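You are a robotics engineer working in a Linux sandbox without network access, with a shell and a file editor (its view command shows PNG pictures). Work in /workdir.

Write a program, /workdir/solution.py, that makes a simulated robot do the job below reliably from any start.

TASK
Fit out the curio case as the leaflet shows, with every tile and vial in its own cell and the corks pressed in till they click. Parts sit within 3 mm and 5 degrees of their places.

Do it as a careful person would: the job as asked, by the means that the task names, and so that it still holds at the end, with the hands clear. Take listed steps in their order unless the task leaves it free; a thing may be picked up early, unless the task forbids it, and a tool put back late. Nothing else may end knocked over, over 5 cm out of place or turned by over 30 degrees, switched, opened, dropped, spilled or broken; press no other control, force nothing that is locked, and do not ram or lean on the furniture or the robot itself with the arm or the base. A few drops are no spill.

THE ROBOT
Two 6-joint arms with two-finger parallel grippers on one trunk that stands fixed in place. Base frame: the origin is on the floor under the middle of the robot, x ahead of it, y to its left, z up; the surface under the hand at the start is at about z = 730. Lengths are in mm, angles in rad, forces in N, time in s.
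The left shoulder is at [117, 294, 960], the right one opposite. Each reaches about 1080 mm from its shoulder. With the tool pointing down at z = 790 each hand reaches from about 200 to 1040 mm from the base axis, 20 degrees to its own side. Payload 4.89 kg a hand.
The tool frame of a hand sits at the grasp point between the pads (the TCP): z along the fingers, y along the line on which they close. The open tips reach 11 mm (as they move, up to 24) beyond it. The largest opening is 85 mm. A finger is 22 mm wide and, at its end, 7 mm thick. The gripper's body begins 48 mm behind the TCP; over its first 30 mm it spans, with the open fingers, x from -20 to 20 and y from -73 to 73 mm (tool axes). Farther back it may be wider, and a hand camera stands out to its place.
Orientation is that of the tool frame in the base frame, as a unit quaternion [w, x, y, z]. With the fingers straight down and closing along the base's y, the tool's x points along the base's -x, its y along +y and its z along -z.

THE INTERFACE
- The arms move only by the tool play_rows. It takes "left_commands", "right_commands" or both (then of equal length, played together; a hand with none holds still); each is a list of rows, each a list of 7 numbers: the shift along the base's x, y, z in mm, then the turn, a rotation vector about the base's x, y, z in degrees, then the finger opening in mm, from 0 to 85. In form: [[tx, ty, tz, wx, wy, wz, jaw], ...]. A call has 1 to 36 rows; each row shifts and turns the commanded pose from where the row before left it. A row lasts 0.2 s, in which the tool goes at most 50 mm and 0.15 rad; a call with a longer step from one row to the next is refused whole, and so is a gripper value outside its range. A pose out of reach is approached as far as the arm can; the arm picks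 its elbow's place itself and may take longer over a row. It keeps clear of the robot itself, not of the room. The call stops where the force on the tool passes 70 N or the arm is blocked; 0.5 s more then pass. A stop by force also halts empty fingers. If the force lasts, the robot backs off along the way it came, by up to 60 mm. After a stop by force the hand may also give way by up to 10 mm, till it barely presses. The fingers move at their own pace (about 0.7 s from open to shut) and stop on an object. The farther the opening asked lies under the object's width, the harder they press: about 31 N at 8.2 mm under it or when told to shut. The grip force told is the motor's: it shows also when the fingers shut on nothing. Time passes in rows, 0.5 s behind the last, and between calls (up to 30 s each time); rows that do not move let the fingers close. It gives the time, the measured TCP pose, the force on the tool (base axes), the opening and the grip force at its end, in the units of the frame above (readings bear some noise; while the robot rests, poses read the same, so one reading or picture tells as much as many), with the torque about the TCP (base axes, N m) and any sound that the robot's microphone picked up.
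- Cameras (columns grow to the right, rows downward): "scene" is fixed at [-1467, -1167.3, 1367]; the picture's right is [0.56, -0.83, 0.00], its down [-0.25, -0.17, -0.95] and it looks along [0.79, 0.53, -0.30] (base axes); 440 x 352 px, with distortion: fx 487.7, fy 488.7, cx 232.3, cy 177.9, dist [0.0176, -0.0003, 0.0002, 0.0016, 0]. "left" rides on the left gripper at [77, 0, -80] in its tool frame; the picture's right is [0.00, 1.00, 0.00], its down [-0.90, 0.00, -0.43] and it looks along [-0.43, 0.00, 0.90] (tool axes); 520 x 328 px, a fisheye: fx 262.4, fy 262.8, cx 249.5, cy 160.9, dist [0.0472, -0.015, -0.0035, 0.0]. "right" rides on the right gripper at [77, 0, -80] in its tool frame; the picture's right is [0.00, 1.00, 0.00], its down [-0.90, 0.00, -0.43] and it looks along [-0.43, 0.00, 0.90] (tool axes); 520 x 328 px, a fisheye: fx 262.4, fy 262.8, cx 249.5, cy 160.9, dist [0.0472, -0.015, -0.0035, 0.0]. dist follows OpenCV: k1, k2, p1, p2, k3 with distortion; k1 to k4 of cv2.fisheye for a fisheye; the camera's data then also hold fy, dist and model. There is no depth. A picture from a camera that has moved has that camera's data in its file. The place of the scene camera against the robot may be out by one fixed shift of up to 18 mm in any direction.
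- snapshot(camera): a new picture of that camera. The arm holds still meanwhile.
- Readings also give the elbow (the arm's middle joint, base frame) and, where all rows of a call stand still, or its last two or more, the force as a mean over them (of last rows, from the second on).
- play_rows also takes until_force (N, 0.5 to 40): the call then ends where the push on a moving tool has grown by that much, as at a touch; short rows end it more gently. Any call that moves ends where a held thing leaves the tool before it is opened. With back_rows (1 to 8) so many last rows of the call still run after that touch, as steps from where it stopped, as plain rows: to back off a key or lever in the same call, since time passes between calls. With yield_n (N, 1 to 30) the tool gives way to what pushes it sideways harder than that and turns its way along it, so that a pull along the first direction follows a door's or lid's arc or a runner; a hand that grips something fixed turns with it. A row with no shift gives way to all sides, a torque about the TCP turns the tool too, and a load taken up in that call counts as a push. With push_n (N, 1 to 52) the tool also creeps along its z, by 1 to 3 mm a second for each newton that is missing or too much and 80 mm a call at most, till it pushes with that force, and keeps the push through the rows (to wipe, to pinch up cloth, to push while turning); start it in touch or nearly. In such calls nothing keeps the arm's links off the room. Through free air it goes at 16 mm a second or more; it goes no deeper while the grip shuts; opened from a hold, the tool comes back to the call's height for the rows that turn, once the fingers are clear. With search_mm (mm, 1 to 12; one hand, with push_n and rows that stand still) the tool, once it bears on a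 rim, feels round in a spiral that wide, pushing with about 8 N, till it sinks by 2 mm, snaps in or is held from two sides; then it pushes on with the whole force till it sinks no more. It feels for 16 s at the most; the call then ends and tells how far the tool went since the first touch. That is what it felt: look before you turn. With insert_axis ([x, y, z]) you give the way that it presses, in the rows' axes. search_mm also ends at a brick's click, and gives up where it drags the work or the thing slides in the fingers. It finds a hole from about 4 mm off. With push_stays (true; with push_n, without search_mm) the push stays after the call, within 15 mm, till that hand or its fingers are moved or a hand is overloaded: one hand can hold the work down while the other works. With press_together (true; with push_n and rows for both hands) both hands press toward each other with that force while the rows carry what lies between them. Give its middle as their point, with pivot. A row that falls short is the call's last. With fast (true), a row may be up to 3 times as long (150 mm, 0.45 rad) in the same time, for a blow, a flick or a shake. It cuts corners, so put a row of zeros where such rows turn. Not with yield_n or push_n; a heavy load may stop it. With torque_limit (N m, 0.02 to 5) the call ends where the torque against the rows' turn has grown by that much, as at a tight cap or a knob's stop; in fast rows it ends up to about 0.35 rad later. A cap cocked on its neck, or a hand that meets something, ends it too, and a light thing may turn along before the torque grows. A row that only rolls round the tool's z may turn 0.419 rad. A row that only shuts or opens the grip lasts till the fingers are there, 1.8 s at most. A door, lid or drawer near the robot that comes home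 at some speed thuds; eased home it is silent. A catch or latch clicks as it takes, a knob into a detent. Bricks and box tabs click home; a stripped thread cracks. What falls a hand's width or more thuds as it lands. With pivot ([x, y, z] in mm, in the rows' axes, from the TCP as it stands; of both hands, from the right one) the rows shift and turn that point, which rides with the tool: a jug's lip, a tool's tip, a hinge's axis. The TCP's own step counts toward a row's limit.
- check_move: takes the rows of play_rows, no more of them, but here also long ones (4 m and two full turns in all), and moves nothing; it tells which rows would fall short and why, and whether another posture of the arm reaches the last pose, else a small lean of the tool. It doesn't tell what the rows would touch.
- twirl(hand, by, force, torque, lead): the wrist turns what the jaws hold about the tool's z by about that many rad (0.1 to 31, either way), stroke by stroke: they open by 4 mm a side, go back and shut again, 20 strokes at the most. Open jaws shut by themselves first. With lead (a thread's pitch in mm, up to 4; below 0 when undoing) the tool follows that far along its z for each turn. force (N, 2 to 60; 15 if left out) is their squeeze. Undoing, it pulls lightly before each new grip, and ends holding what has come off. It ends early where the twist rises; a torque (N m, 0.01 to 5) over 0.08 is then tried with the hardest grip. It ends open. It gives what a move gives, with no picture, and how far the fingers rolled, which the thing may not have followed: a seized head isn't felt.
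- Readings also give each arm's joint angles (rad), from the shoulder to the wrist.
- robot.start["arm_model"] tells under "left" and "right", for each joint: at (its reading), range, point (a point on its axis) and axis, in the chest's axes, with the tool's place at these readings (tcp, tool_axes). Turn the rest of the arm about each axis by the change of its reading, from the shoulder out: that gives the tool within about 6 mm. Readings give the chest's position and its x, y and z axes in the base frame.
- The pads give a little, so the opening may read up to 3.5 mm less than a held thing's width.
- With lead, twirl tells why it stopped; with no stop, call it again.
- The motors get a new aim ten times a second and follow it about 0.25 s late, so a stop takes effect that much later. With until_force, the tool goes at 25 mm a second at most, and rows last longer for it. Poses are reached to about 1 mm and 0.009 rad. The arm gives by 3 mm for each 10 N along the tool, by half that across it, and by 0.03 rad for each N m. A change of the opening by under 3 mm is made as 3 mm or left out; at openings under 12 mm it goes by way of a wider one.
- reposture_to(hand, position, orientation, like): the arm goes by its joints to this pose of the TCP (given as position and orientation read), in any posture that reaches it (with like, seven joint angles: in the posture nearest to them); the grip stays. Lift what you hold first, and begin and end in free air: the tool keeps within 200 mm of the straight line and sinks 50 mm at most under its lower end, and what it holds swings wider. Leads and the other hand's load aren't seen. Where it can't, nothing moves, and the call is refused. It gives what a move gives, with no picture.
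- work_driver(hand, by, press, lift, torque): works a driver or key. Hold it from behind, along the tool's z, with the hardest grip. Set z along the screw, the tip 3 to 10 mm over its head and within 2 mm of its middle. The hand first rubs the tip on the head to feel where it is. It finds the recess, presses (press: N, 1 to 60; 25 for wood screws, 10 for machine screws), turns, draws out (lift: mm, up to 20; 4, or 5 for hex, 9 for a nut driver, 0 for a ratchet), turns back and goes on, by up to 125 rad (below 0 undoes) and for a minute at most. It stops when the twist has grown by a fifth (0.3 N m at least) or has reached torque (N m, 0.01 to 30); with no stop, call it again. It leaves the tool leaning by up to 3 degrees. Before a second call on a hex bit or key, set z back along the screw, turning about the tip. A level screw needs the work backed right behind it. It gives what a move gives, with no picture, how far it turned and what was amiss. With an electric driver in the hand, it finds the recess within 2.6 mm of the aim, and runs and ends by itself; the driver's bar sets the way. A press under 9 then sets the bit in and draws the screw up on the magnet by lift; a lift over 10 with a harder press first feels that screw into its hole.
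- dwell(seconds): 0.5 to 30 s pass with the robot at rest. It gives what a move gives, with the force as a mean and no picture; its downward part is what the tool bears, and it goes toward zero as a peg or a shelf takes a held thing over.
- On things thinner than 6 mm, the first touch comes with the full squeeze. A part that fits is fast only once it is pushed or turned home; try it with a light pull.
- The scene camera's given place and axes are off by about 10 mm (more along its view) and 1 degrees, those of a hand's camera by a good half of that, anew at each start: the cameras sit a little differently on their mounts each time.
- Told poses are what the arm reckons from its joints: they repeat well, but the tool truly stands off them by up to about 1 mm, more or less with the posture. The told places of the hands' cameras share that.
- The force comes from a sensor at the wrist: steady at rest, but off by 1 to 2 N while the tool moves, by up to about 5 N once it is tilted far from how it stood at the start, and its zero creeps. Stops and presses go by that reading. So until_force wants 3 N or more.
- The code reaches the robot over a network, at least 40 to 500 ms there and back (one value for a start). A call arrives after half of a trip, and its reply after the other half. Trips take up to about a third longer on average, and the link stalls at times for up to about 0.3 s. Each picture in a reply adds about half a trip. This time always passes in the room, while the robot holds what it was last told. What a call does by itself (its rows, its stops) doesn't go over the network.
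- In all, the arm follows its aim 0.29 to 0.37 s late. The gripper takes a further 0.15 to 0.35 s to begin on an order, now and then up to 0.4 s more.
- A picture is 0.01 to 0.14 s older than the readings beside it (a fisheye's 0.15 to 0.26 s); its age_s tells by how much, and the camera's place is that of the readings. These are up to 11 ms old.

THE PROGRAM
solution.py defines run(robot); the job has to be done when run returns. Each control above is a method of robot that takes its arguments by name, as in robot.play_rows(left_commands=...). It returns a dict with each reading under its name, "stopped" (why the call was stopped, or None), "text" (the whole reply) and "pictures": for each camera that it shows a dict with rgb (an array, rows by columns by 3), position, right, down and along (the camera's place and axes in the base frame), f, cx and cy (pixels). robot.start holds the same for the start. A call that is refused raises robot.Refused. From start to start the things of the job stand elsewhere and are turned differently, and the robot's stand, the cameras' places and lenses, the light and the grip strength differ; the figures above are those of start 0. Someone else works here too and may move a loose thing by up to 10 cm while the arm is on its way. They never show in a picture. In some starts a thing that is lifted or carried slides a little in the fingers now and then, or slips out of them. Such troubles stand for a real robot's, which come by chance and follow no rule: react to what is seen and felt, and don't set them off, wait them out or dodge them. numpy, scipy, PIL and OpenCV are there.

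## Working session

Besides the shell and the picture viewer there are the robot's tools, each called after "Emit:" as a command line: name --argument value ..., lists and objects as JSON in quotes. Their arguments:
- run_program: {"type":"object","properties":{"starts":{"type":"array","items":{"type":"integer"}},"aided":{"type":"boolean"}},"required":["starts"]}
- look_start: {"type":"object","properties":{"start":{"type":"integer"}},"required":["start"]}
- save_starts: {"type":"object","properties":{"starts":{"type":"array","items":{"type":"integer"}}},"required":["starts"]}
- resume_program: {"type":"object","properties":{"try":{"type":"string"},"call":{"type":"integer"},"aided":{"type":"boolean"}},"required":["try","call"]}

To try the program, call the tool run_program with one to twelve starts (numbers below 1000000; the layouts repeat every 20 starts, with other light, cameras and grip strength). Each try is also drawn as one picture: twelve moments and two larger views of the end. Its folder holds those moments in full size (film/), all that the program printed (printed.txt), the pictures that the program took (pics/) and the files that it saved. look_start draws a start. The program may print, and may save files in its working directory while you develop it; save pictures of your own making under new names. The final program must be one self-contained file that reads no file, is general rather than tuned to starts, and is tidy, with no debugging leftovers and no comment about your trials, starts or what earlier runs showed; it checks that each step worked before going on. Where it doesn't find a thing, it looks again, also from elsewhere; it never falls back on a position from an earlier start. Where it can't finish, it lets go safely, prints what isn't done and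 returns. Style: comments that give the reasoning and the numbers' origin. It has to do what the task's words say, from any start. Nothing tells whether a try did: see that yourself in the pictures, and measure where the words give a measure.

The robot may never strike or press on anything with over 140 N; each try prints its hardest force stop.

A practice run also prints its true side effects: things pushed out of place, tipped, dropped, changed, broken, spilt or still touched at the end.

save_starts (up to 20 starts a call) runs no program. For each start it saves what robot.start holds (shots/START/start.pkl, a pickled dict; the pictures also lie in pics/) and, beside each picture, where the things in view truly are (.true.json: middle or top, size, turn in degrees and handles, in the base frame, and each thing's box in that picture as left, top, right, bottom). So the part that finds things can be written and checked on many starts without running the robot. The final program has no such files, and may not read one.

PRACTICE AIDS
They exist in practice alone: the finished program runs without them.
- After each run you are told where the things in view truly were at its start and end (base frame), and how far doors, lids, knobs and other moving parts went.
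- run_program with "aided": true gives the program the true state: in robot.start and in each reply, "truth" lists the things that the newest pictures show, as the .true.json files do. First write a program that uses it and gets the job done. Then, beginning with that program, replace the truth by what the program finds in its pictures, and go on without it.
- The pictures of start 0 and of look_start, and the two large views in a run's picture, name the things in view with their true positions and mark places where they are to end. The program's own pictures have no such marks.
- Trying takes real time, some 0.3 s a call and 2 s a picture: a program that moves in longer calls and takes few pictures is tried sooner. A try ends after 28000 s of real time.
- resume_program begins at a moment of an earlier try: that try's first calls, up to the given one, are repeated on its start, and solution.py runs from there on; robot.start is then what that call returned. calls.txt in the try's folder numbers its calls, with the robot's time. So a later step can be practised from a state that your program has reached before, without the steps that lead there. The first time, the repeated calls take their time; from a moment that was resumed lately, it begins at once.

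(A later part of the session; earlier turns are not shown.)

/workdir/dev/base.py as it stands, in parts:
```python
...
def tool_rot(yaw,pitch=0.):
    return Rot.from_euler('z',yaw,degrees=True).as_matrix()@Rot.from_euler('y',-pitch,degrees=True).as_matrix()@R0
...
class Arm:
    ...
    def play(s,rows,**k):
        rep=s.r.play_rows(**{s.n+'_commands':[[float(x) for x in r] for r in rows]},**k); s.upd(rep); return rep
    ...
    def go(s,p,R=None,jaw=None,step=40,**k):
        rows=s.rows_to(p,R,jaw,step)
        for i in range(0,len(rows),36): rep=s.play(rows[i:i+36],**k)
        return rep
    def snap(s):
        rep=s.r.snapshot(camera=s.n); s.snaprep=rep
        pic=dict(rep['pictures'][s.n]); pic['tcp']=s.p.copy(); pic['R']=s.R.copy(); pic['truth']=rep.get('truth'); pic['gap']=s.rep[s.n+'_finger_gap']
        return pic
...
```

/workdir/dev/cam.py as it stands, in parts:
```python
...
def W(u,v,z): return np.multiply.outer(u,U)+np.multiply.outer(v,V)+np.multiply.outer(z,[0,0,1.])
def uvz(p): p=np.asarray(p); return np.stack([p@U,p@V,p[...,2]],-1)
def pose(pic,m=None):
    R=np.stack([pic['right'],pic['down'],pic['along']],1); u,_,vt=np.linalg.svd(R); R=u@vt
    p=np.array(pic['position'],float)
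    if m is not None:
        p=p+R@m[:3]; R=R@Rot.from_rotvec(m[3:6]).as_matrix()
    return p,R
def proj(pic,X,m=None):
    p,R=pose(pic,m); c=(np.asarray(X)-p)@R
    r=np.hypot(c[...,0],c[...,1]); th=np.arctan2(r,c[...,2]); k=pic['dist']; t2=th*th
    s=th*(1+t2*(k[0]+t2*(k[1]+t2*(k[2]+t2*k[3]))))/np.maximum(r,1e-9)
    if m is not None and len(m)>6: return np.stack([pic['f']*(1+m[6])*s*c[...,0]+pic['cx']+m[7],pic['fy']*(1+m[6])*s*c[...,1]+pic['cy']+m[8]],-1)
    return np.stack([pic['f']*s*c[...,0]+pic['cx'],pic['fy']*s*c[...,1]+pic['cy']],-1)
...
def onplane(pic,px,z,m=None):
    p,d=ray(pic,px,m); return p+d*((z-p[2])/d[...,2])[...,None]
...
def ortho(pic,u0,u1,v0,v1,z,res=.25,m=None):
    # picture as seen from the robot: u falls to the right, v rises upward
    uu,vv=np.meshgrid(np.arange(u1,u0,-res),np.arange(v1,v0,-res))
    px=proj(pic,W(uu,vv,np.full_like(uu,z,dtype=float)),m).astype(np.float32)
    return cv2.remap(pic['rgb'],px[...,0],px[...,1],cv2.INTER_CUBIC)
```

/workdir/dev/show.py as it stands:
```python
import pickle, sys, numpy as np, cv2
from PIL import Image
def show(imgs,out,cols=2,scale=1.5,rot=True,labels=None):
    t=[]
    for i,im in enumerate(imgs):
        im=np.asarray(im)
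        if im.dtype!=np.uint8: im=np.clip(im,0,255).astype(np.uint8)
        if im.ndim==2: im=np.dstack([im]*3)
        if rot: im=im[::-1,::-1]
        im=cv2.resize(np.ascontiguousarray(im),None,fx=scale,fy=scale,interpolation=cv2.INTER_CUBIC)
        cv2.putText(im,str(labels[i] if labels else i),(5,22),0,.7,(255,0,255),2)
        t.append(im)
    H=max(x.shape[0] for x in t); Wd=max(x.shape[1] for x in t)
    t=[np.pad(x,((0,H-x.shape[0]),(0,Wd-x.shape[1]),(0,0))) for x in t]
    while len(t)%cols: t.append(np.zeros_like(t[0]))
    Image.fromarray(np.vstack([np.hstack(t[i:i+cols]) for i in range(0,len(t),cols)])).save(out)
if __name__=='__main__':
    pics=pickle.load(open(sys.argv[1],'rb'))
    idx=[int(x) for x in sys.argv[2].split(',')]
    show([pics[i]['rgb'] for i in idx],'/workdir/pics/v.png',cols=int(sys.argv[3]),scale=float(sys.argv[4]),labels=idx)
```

View /workdir/pics/v1.png

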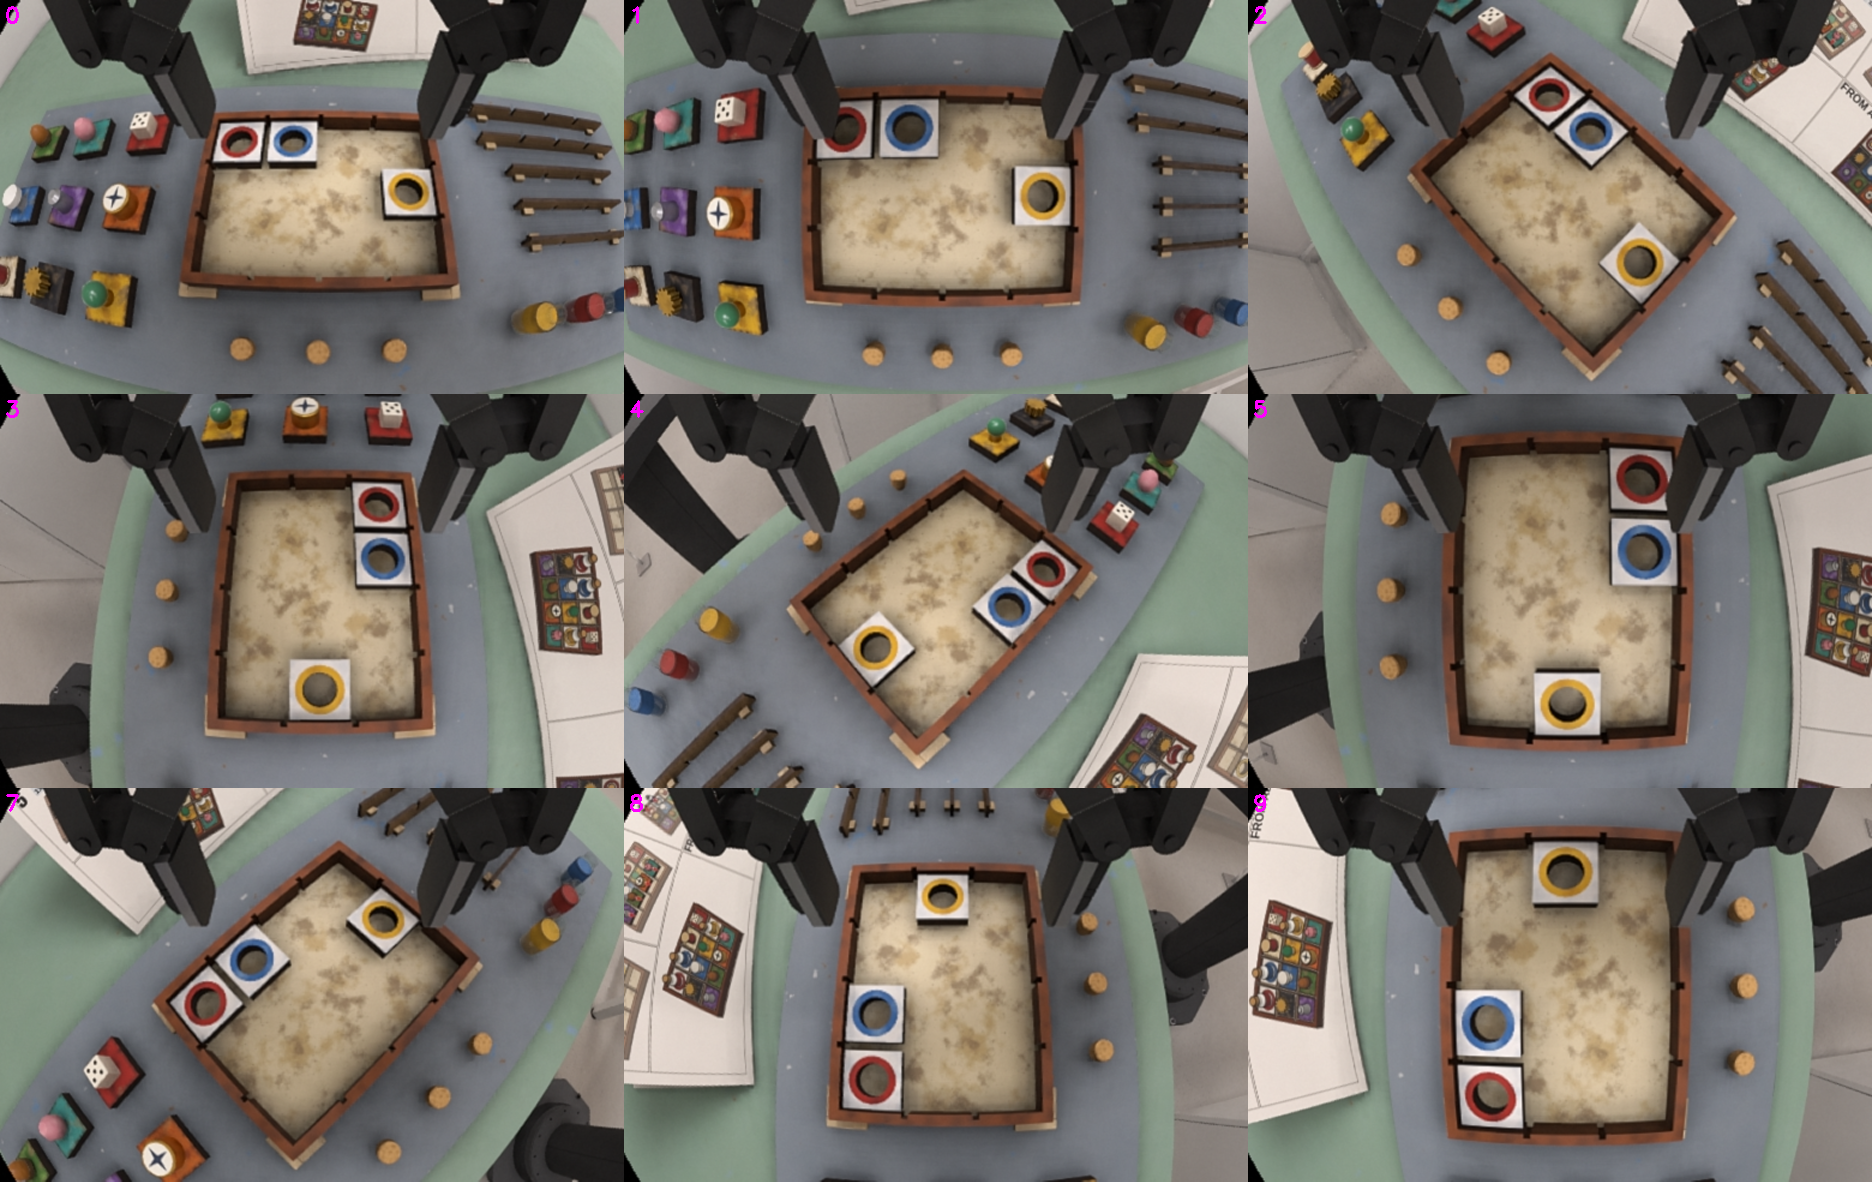

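View /workdir/pics/v.png

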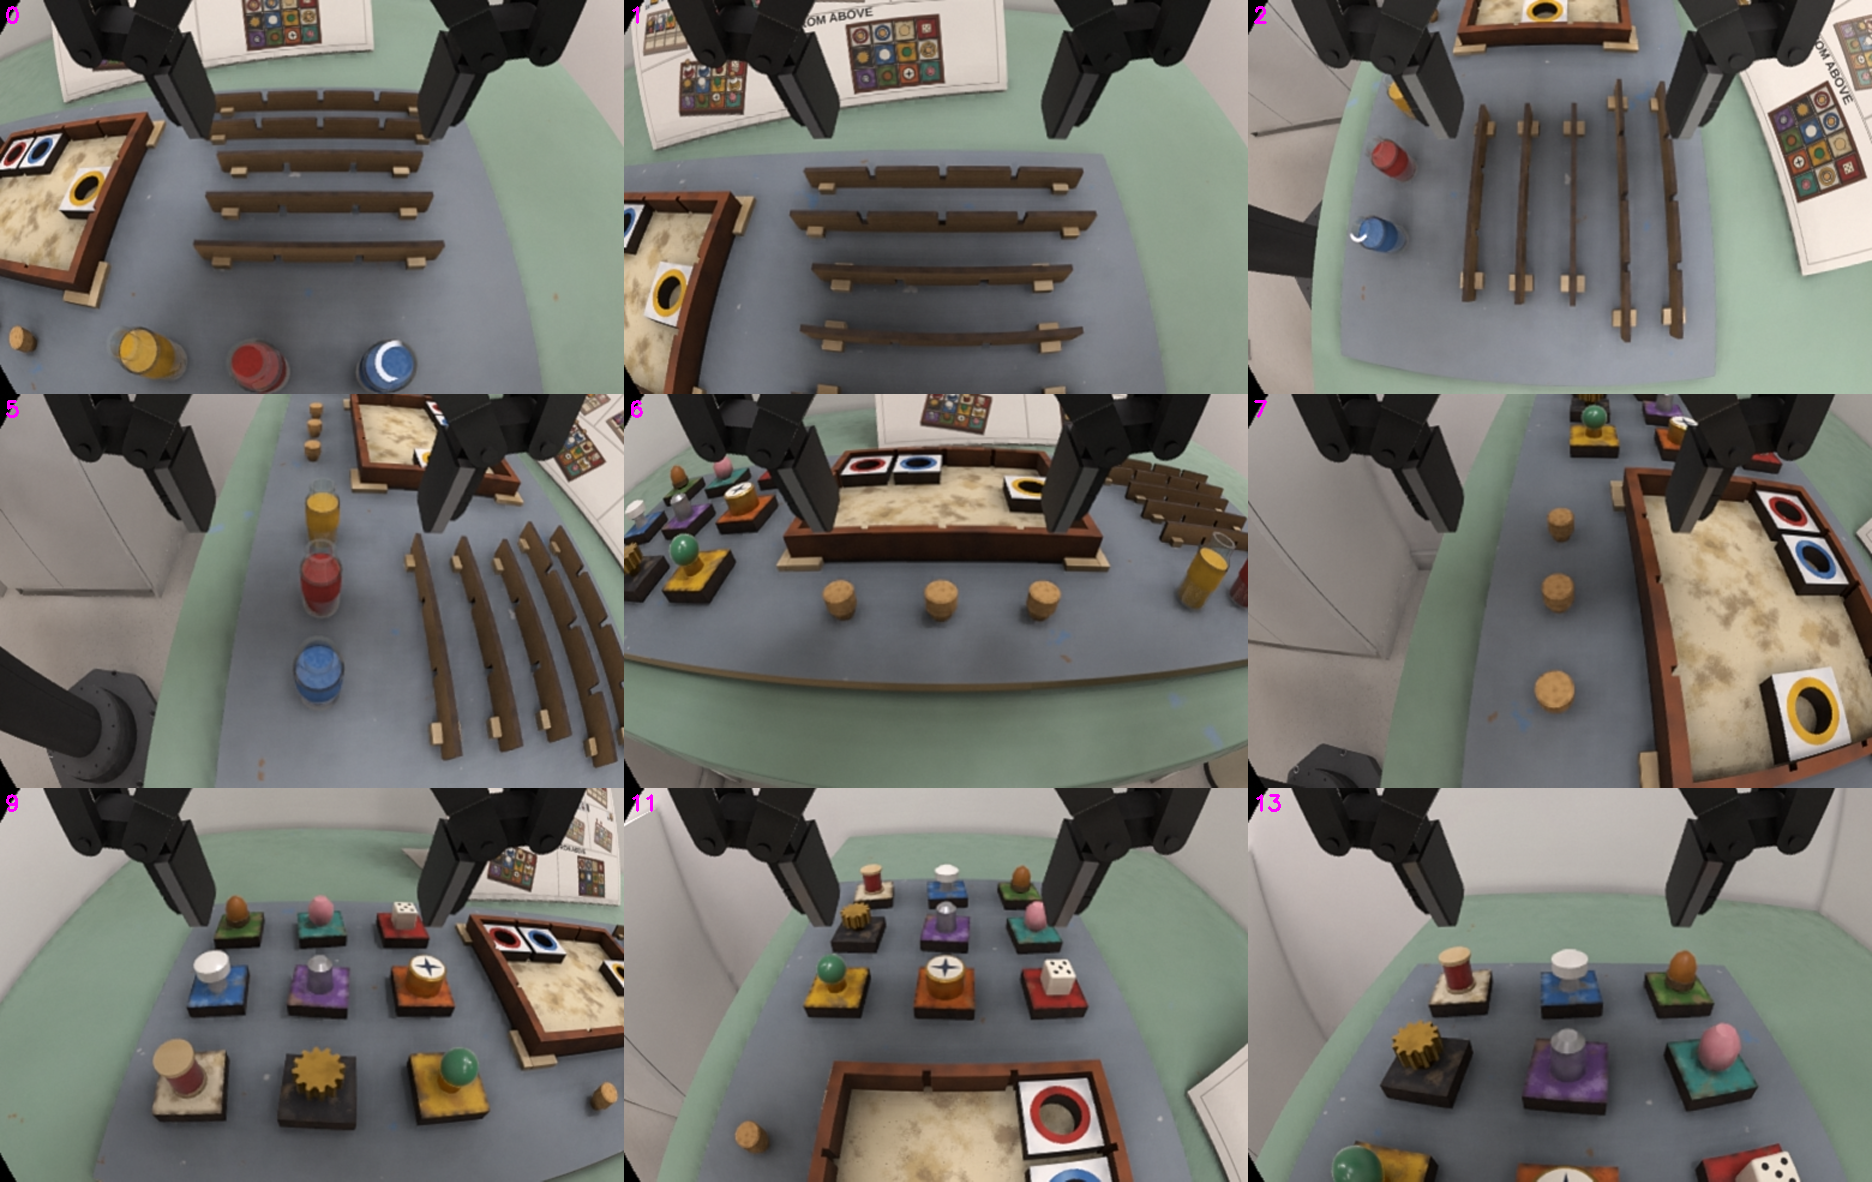

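```bash
cd /workdir/dev; cat > cal0.py <<'E'
from cam import *
from show import show
P=pickle.load(open('../runs/006_start5/calib.pkl','rb'))
# texture matching on the floor + socket tops, bundle adjustment
m=np.zeros(6)
zf,zs=745.,760.
pts=[(u,v,zf) for u in np.arange(215,365,20) for v in (760,780,800)]+[(u,v,zf) for u in (215,235,255) for v in (845,860)]
pts=[p for p in pts if not(p[0]<255 and 765<p[1]<845)]
pts+=[(360,855,zs),(310,855,zs),(210,805,zs)]
X=np.array([W(*p) for p in pts]); nS=3
for it in range(5):
    obs=[]
    for j,x in enumerate(X):
        u,v,z=uvz(x); h=14 if j<len(X)-nS else 19; s=12 if it==0 else 3
        ref=ortho(P[6],u-h,u+h,v-h,v+h,z,.25,m).astype(np.float32)
        for i,pic in enumerate(P):
            im=ortho(pic,u-h-s,u+h+s,v-h-s,v+h+s,z,.25,m).astype(np.float32)
            c=cv2.matchTemplate(im,ref,cv2.TM_CCOEFF_NORMED); _,b,_,(a,r)=cv2.minMaxLoc(c)
            if b<.9 or not(0<a<c.shape[1]-1 and 0<r<c.shape[0]-1): continue
            da=.5*(c[r,a-1]-c[r,a+1])/(c[r,a-1]-2*b+c[r,a+1]); dr=.5*(c[r-1,a]-c[r+1,a])/(c[r-1,a]-2*b+c[r+1,a])
            obs.append((i,j,proj(pic,W(u+s-(a+da)*.25,v+s-(r+dr)*.25,z),m)))
    I=np.array([o[0] for o in obs]); J=np.array([o[1] for o in obs]); O=np.array([o[2] for o in obs])
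    def res(q):
        Y=q[len(m):].reshape(-1,3); r=np.zeros_like(O)
        for i,pic in enumerate(P): r[I==i]=proj(pic,Y[J[I==i]],q[:len(m)])-O[I==i]
        return np.r_[r.ravel(),(Y-X).ravel()*1e-3]
    s=least_squares(res,np.r_[m,X.ravel()],loss='soft_l1',f_scale=.3,x_scale=np.r_[1,1,1,.003,.003,.003,np.ones(X.size)])
    m=s.x[:6]; X=s.x[6:].reshape(-1,3); r=res(s.x)[:O.size].reshape(-1,2)
    print(len(obs),np.round(m[:3],2),np.round(np.degrees(m[3:]),3),'rms',np.sqrt((r**2).mean()).round(3),'zf',np.median(X[:-3,2]).round(2),np.round(uvz(X[-3:]),2))
for i in range(len(P)): print(i,(I==i).sum(),np.round(r[I==i].mean(0),2),np.round(r[I==i].std(0),2))
np.save('m5.npy',m)
E
python3 cal0.py
```

```text
285 [-3.5  -1.14 -7.6 ] [0.256 0.018 0.012] rms 0.282 zf 744.99 [[358.64 854.06 758.8 ]
 [307.29 853.97 758.96]
 [204.57 802.76 759.33]]
286 [-3.44 -1.09 -7.85] [ 0.263  0.007 -0.045] rms 0.275 zf 745.04 [[358.6  853.98 758.84]
 [307.3  853.91 758.95]
 [204.56 802.98 759.3 ]]
286 [-3.44 -1.08 -7.84] [ 0.265  0.007 -0.061] rms 0.268 zf 745.03 [[358.47 853.9  758.84]
 [307.26 853.81 758.95]
 [204.63 803.12 759.27]]
287 [-3.44 -1.07 -7.83] [ 0.268  0.008 -0.072] rms 0.258 zf 745.03 [[358.35 853.84 758.83]
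 [307.21 853.72 758.95]
 [204.7  803.25 759.25]]
287 [-3.44 -1.06 -7.79] [ 0.271  0.008 -0.079] rms 0.252 zf 745.02 [[358.21 853.79 758.83]
 [307.15 853.62 758.95]
 [204.77 803.36 759.23]]
0 22 [-0.  0.] [0.07 0.13]
1 27 [ 0.26 -0.22] [0.13 0.24]
2 28 [-0.06 -0.15] [0.19 0.2 ]
3 28 [0.07 0.04] [0.18 0.24]
4 29 [0.11 0.06] [0.08 0.13]
5 28 [-0.35  0.08] [0.24 0.16]
6 29 [-0.04  0.08] [0.09 0.15]
7 28 [-0.19  0.05] [0.13 0.13]
8 25 [-0.19 -0.22] [0.24 0.24]
9 21 [0.37 0.19] [0.23 0.19]
10 22 [0.08 0.04] [0.22 0.39]
```

```bash
cd /workdir/dev; cat > orth.py <<'E'
from cam import *
from PIL import Image
def grid(im,u0,u1,v0,v1,res,step=10):
    im=im.copy()
    for u in np.arange(np.ceil(u0/step)*step,u1,step):
        x=int(round((u1-u)/res)); cv2.line(im,(x,0),(x,8),(255,255,0),1); cv2.putText(im,str(int(u)),(x-12,20),0,.35,(255,255,0),1)
    for v in np.arange(np.ceil(v0/step)*step,v1,step):
        y=int(round((v1-v)/res)); cv2.line(im,(0,y),(8,y),(255,255,0),1); cv2.putText(im,str(int(v)),(10,y+4),0,.35,(255,255,0),1)
    return im
def fuse(P,box,z,res,m):
    return np.median([ortho(p,*box,z,res,m) for p in P],0).astype(np.uint8)
E
python3 - <<'E'
from orth import *
P=pickle.load(open('../runs/006_start5/calib.pkl','rb')); m=np.load('m5.npy')
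box=(165,400,710,895)
# sharpest height of the rim
for z in np.arange(760,770,1.):
    ims=np.array([ortho(P[i],*box,z,.25,m).astype(float) for i in (0,1,3,5,8,9,10,4)])
    ims/=ims.mean((1,2,3),keepdims=True)
    print(z, np.abs(ims-np.median(ims,0))[int((895-735)*4):int((895-715)*4),200:700].mean().round(4), np.abs(ims-np.median(ims,0))[int((895-890)*4):int((895-876)*4),450:800].mean().round(4))
Image.fromarray(grid(fuse(P,box,765,1/6,m),*box,1/6)).save('../pics/v.png')
E
```

```text
760.0 nan nan
761.0 nan nan
762.0 nan nan
763.0 nan nan
764.0 nan nan
765.0 nan nan
766.0 nan nan
767.0 nan nan
768.0 nan nan
769.0 nan nan<stdin>:8: RuntimeWarning: Mean of empty slice.
numpy/_core/_methods.py:144: RuntimeWarning: invalid value encountered in scalar divide
  ret = ret.dtype.type(ret / rcount)
```

View /workdir/pics/v.png

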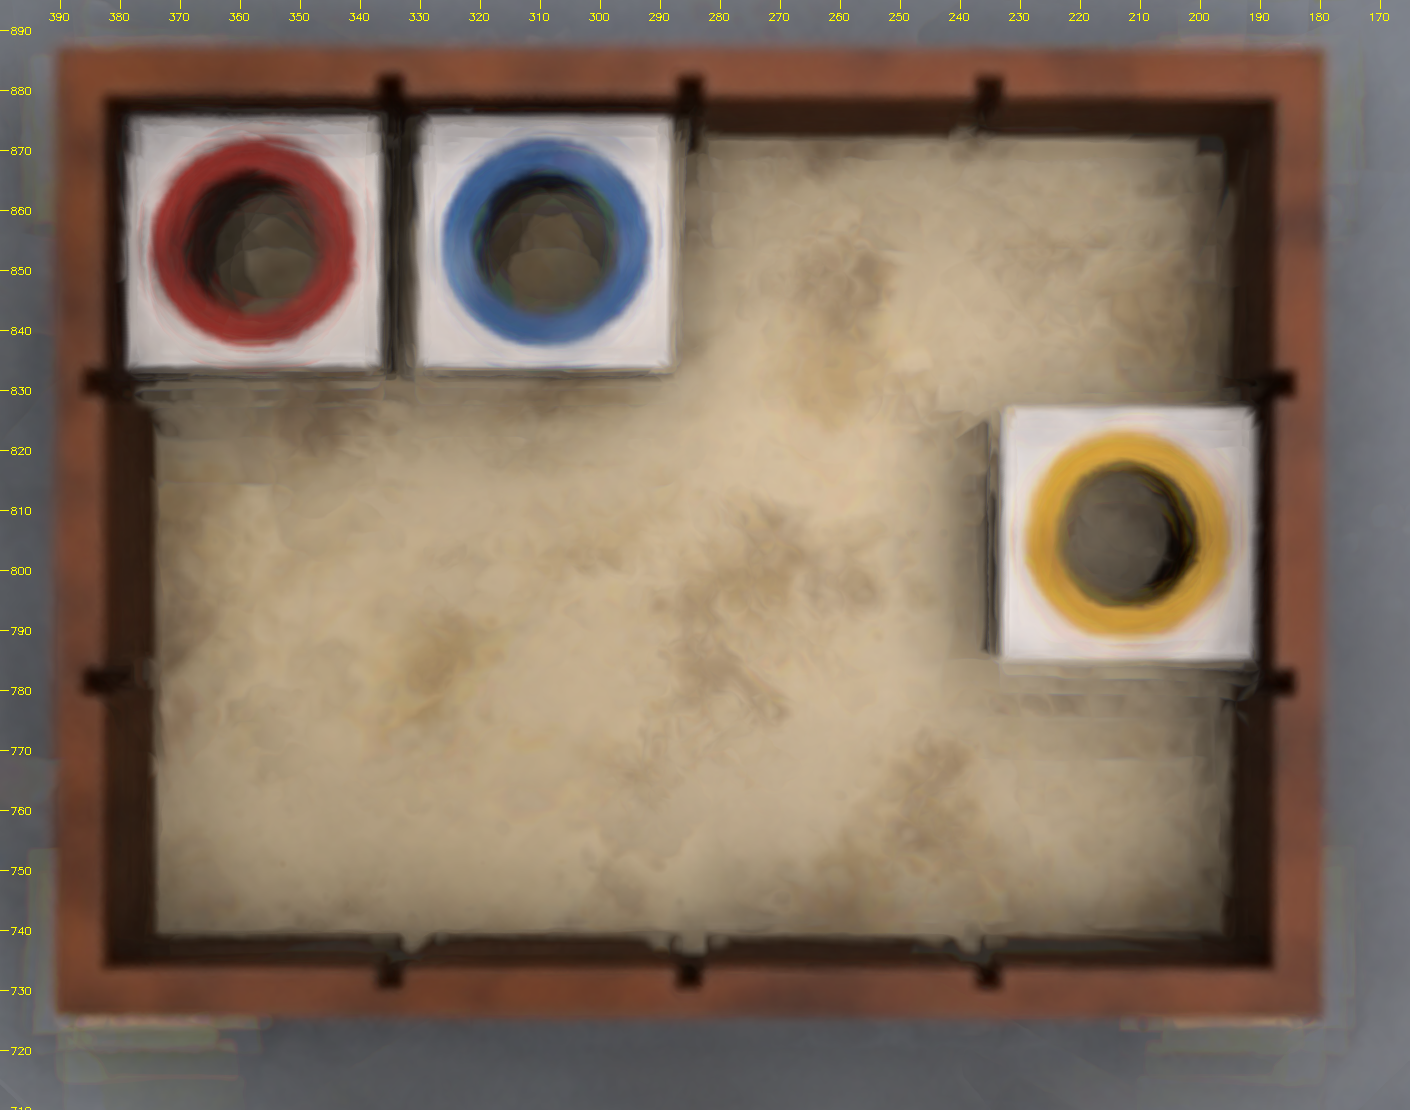

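```bash
cd /workdir/dev; cat > dims.py <<'E'
from orth import *
from scipy.ndimage import map_coordinates, gaussian_filter1d
def samp(pic,X,m):
    px=proj(pic,X,m); im=pic['rgb'].astype(np.float32)
    out=np.stack([map_coordinates(im[...,c],[px[...,1],px[...,0]],order=3 if 0 else 1,mode='nearest') for c in range(3)],-1)
    ok=(px[...,0]>2)&(px[...,0]<517)&(px[...,1]>2)&(px[...,1]<325)
    # fingers (open)
    x,y=px[...,0],px[...,1]
    ok&=~((y>200)&(((x<190)&(x>140-(y-200)*1.2))|((x>330)&(x<380+(y-200)*1.2))))&(y<315)
    return out,ok
def edges(pic,X,N,m,reach):
    t=np.arange(-reach-1.5,reach+1.51,.2); S,ok=samp(pic,X[:,None]+t[None,:,None]*N[:,None],m)
    g=np.linalg.norm(gaussian_filter1d(S,2.0,axis=1,order=1),axis=2)/.2
    g[:,np.abs(t)>reach]=0
    k=g.argmax(1); r=np.arange(len(k)); a,b,c=g[r,k-1],g[r,k],g[r,np.minimum(k+1,len(t)-1)]
    good=ok.all(1)&(a>0)&(c>0)&(b>12)
    d=t[k]+.2*.5*(a-c)/np.minimum(a-2*b+c,-1e-6)
    return good,proj(pic,X+d[:,None]*N,m),b
names='cu cv zr yaw ao bo ai bi dzs ro ri sq pitch'.split()
q0=np.array([285,806.3,765,0,106,81,98,73,6,18,12.5,22.5,50])
def model(q):
    cu,cv,zr,yaw,ao,bo,ai,bi,dzs,ro,ri,sq,pitch=q
    P=[];N=[];G=[]
    def rect(c,a,b,z,g,sa,sb):
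        for s in (1,-1):
            for t in sa: P.append([c[0]+t,c[1]+s*b,z]);N.append([0,s,0]);G.append(g)
            for t in sb: P.append([c[0]+s*a,c[1]+t,z]);N.append([s,0,0]);G.append(g)
    sa=[c+d for c in (-75,-25,25,75) for d in np.linspace(-17,17,8)]; sb=[c+d for c in (-50,0,50) for d in np.linspace(-17,17,8)]
    rect((0,0),ao,bo,0,0,sa,sb); rect((0,0),ai,bi,0,1,sa,sb)
    for c in [(1.5,1),(.5,1),(-1.5,0)]:
        c=np.array(c)*pitch
        for g,r in ((2,ro),(3,ri)):
            for t in np.arange(40)*np.pi/20: P.append([c[0]+r*np.cos(t),c[1]+r*np.sin(t),-dzs]);N.append([np.cos(t),np.sin(t),0]);G.append(g)
        rect(c,sq,sq,-dzs,4,np.linspace(-18,18,8),np.linspace(-18,18,8))
    P=np.array(P);N=np.array(N);R=Rot.from_euler('z',yaw,degrees=True).as_matrix()
    P=P@R.T+[cu,cv,zr];N=N@R.T
    return W(*P.T),W(*N.T),np.array(G)
def calib(P,m,q,intr=False):
    for reach in (2.5,1.5,1.5):
        X,N,G=model(q); O=[edges(p,X,N,m,reach) for p in P]
        def res(z):
            X,N,G=model(z[:len(q)]); r=[]
            for p,(good,px,b) in zip(P,O):
                mm=z[len(q):]
                if len(mm)>6:
                    p=dict(p); p['f']*=1+mm[6]; p['fy']*=1+mm[6]; p['cx']+=mm[7]; p['cy']+=mm[8]
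                Y=onplane(p,px[good],X[good,2],mm[:6]); r.append(((Y-X[good])*N[good]).sum(1))
            return r
        s=least_squares(lambda z:np.concatenate(res(z)),np.r_[q,m],loss='cauchy',f_scale=.3,x_scale='jac')
        q,m=s.x[:len(q)],s.x[len(q):]
    r=res(s.x)
    print({n:round(float(v),2) for n,v in zip(names,q)}); print(np.round(m[:3],2),np.round(np.degrees(m[3:6]),3),np.round(m[6:],4),'cost',s.cost)
    for g in range(5):
        a=np.concatenate([x[G[o[0]]==g] for x,o in zip(r,O)]); print(g,len(a),'mad',np.round(np.median(np.abs(a)),3),'out',np.round((np.abs(a)>.7).mean(),2))
    return m,q
if __name__=='__main__':
    P=pickle.load(open('../runs/006_start5/calib.pkl','rb')); m=np.load('m5.npy')
    m,q=calib(P,m,q0); np.save('m5b.npy',m); np.save('q5.npy',q)
    calib(P,np.r_[m,0,0,0],q)
E
python3 dims.py
```

```text
{'cu': 285.18, 'cv': 806.31, 'zr': 764.41, 'yaw': 0.1, 'ao': 105.97, 'bo': 80.93, 'ai': 97.82, 'bi': 72.85, 'dzs': 5.82, 'ro': 17.72, 'ri': 12.39, 'sq': 21.75, 'pitch': 49.98}
[-3.29 -1.12 -7.79] [ 0.275 -0.023 -0.074] [] cost 110.52674978310394
0 989 mad 0.192 out 0.04
1 957 mad 0.172 out 0.03
2 1216 mad 0.149 out 0.01
3 1231 mad 0.173 out 0.02
4 972 mad 0.193 out 0.02
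{'cu': 285.16, 'cv': 806.31, 'zr': 763.81, 'yaw': 0.23, 'ao': 104.32, 'bo': 79.71, 'ai': 96.31, 'bi': 71.75, 'dzs': 5.44, 'ro': 17.42, 'ri': 12.17, 'sq': 21.37, 'pitch': 49.15}
[-3.27 -1.45 -8.54] [ 0.141 -0.272  0.047] [ 0.0196 -1.1971  0.2139] cost 106.29351046578596
0 993 mad 0.181 out 0.04
1 943 mad 0.164 out 0.03
2 1216 mad 0.146 out 0.0
3 1228 mad 0.156 out 0.02
4 973 mad 0.185 out 0.02
```

```bash
cd /workdir/dev; cat >> orth.py <<'E'
def side(pic,c,m,w=30,z0=735,z1=800,res=.16,dirn=None):
    # billboard through the vertical axis at c
    p,_=pose(pic,m); d=c-p; d[2]=0; d/=np.linalg.norm(d); r=np.array([d[1],-d[0],0]) if dirn is None else dirn
    s,z=np.meshgrid(np.arange(-w,w,res),np.arange(z1,z0,-res))
    X=np.array([c[0],c[1],0])+s[...,None]*r+z[...,None]*np.array([0,0,1.])
    px=proj(pic,X,m).astype(np.float32); im=cv2.remap(pic['rgb'],px[...,0],px[...,1],cv2.INTER_CUBIC)
    return grid(im,-w,w,z0,z1,res,5 if w<40 else 10)
E
python3 - <<'E'
from orth import *
from show import show
P=pickle.load(open('../runs/006_start5/parts.pkl','rb')); m=np.load('m5b.npy')
box=(435,655,675,905)
ims=[grid(ortho(P[i],*box,z,.35,m),*box,.35,20) for i,z in ((9,753),(11,753),(12,753))]
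show(ims,'../pics/v.png',cols=3,scale=1,rot=False)
for z in np.arange(749,758,1.):
    ims=np.array([ortho(P[i],440,490,680,730,z,.25,m).astype(float) for i in (8,9,10,11,12)])
    ims/=ims.mean((1,2,3),keepdims=True)
    print(z,np.abs(ims-np.median(ims,0)).mean().round(4))
ims=[side(P[1],W(23.3,870.4,0),m,110,735,770,.14,-U),side(P[0],W(23.3,760.1,0),m,110,735,770,.14,-U)]
show(ims,'../pics/v1.png',cols=1,scale=1,rot=False)
E
```

```text
749.0 0.6002
750.0 0.5868
751.0 0.5722
752.0 0.5574
753.0 0.543
754.0 0.5302
755.0 0.5245
756.0 0.5241
757.0 0.5234
```

View /workdir/pics/v.png

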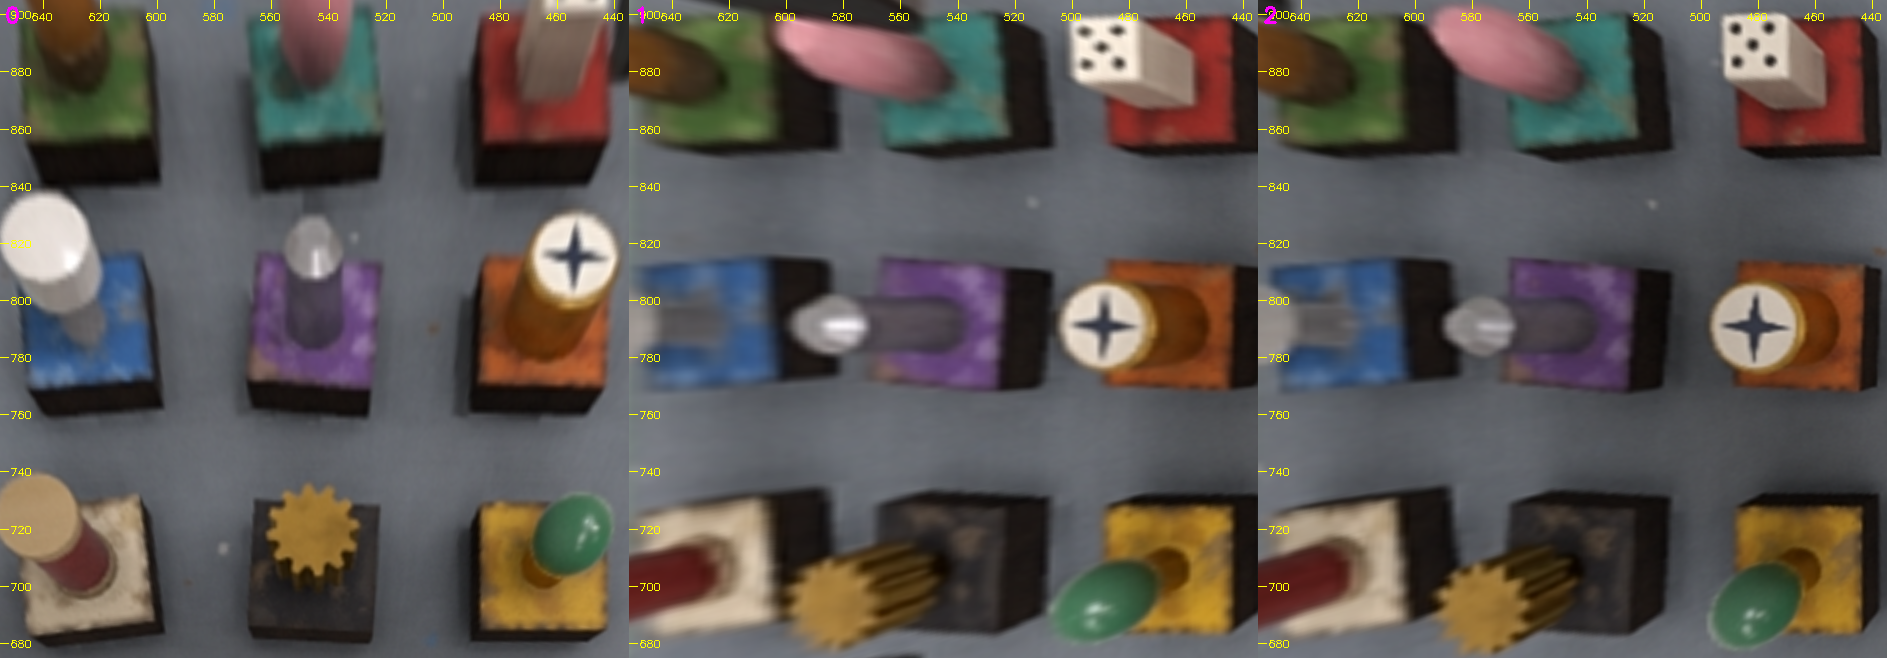

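View /workdir/pics/v1.png

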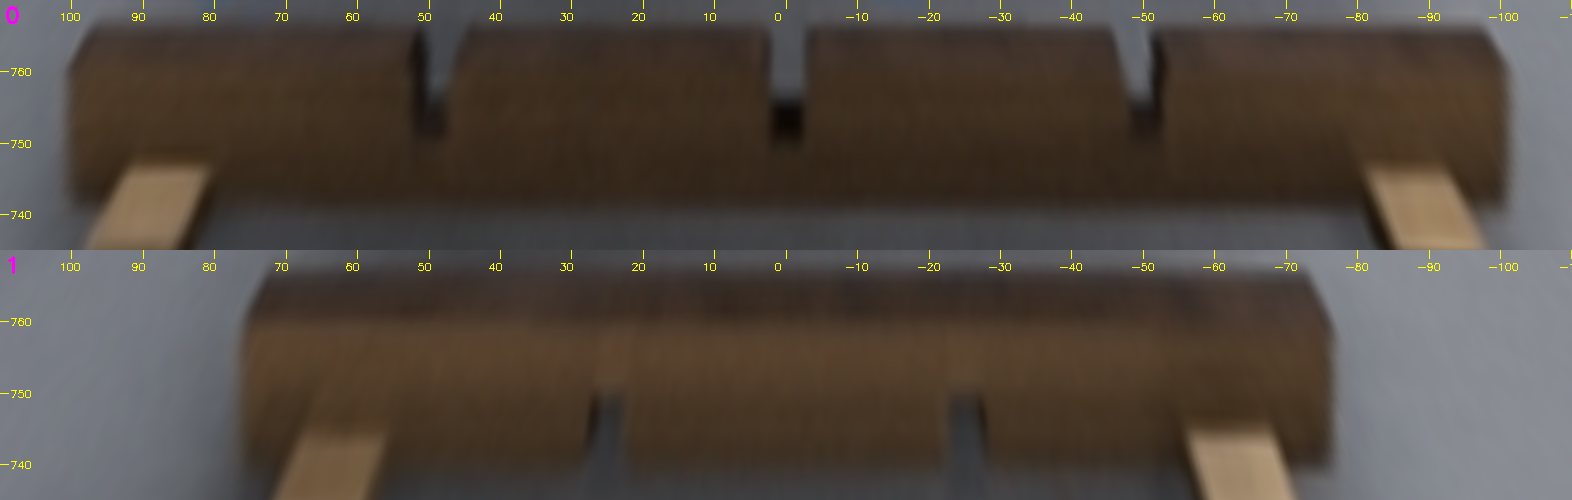

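```bash
cd /workdir/dev; python3 - <<'E'
from orth import *
from show import show
P=pickle.load(open('../runs/006_start5/parts.pkl','rb')); m=np.load('m5b.npy')
ims=[side(P[6],W(285,683,0),m,20,732,790,.13),side(P[7],W(335,683,0),m,20,732,790,.13),side(P[6],W(110,690,0),m,20,732,810,.15),side(P[5],W(110,690,0),m,20,732,810,.15),side(P[5],W(50,690,0),m,20,732,810,.15)]
ims+=[side(P[13],W(u,v,0),m,25,732,810,.15) for u,v in [(625,704.3),(625.8,789.8),(625.8,874.7),(545.2,874.7),(545.2,789.8)]]
show(ims,'../pics/v.png',cols=5,scale=1,rot=False)
for i,c in ((6,W(285,683,755)),(6,W(110,690,780)),(5,W(110,690,780)),(13,W(625,790,780))):
    p,_=pose(P[i],m); d=c-p; print(np.degrees(np.arctan2(-d[2],np.hypot(*d[:2]))))
E
```

```text
44.24047622008031
23.1650493610416
37.90010534122372
29.095284576915905
```

View /workdir/pics/v.png

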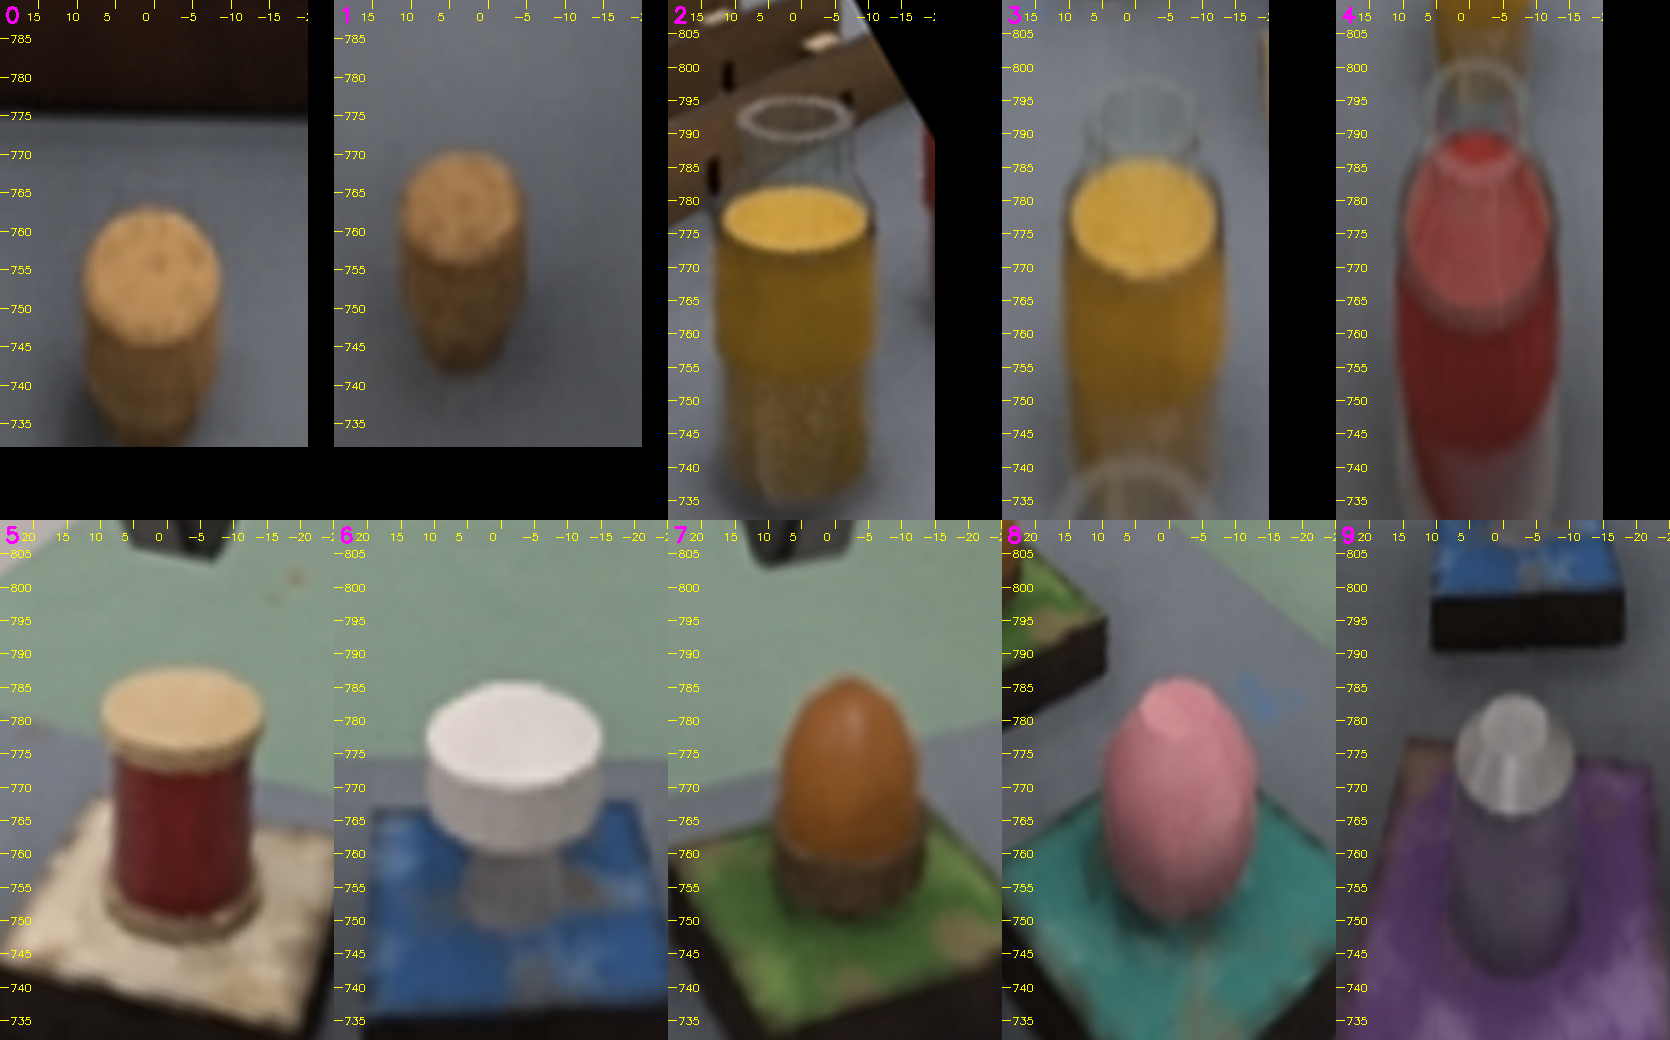

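```bash
cd /workdir; cat dev/base.py > solution.py; cat >> solution.py <<'E'
def camR(pic):
    R=np.stack([pic['right'],pic['down'],pic['along']],1); u,_,vt=np.linalg.svd(R); return u@vt
def run(robot):
    a=Arm(robot,'right')
    T=W(285,790,800); R=tool_rot(45,0)
    def rep(tag,T=T):
        r=a.rep; print(tag,'t',r['t'],'dp',np.round(a.p-T,2),'dw',np.round(Rot.from_matrix(a.R@R.T).as_rotvec(degrees=True),2),'F',r['right_ft_force'],r['right_moment'],'gap',r['right_finger_gap'],r['right_gripper_force'],r['stopped'])
    a.go(T+[0,0,100],R); a.go(T,R); rep('arr')
    for i in range(3): a.play([[0]*6+[85]]); rep('still')
    for i in range(3): a.go(T,R); rep('corr')
    for i in range(5): a.play([[.2,0,0,0,0,0,85]]); rep('+.2x')
    for i in range(5): a.play([[-.2,0,0,0,0,0,85]]); rep('-.2x')
    for i in range(4): a.play([[0,.5,0,0,0,0,85]]); rep('+.5y')
    for i in range(4): a.play([[0,-.5,0,0,0,0,85]]); rep('-.5y')
    for i in range(4): a.play([[0,0,0,0,0,.2,85]]); rep('+.2wz')
    for i in range(4): a.play([[0,0,0,0,0,-.2,85]]); rep('-.2wz')
    pics=[]
    for g in (0,14,30,50,85):
        a.jaw=g; a.play([[0]*6+[g]]); rep('jaw')
        pics.append(a.snap())
        a.go(W(300,790,778) if g<85 else W(300,780,778),R if g<85 else tool_rot(-45,0))
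        a.play([[0,0,-2,0,0,0,g]]*15,until_force=4); rep('touch %d'%g,W(300,790,0))
        a.play([[0,0,0,0,0,0,g]]*2); rep('  rest',W(300,790,0))
        if g==0:
            print(a.rep['text'])
            for i in range(3): a.play([[0,0,-1,0,0,0,g],[0]*6+[g],[0]*6+[g]]); rep('  -1',W(300,790,0))
            for i in range(6): a.play([[0,0,1,0,0,0,g],[0]*6+[g],[0]*6+[g]]); rep('  +1',W(300,790,0))
        a.go(T,R)
    pickle.dump(pics,open('jaws.pkl','wb'))
    print(robot.check_move(right_commands=[[300,200,0,0,0,0,85]]))
E
```

```text
(no output)
```

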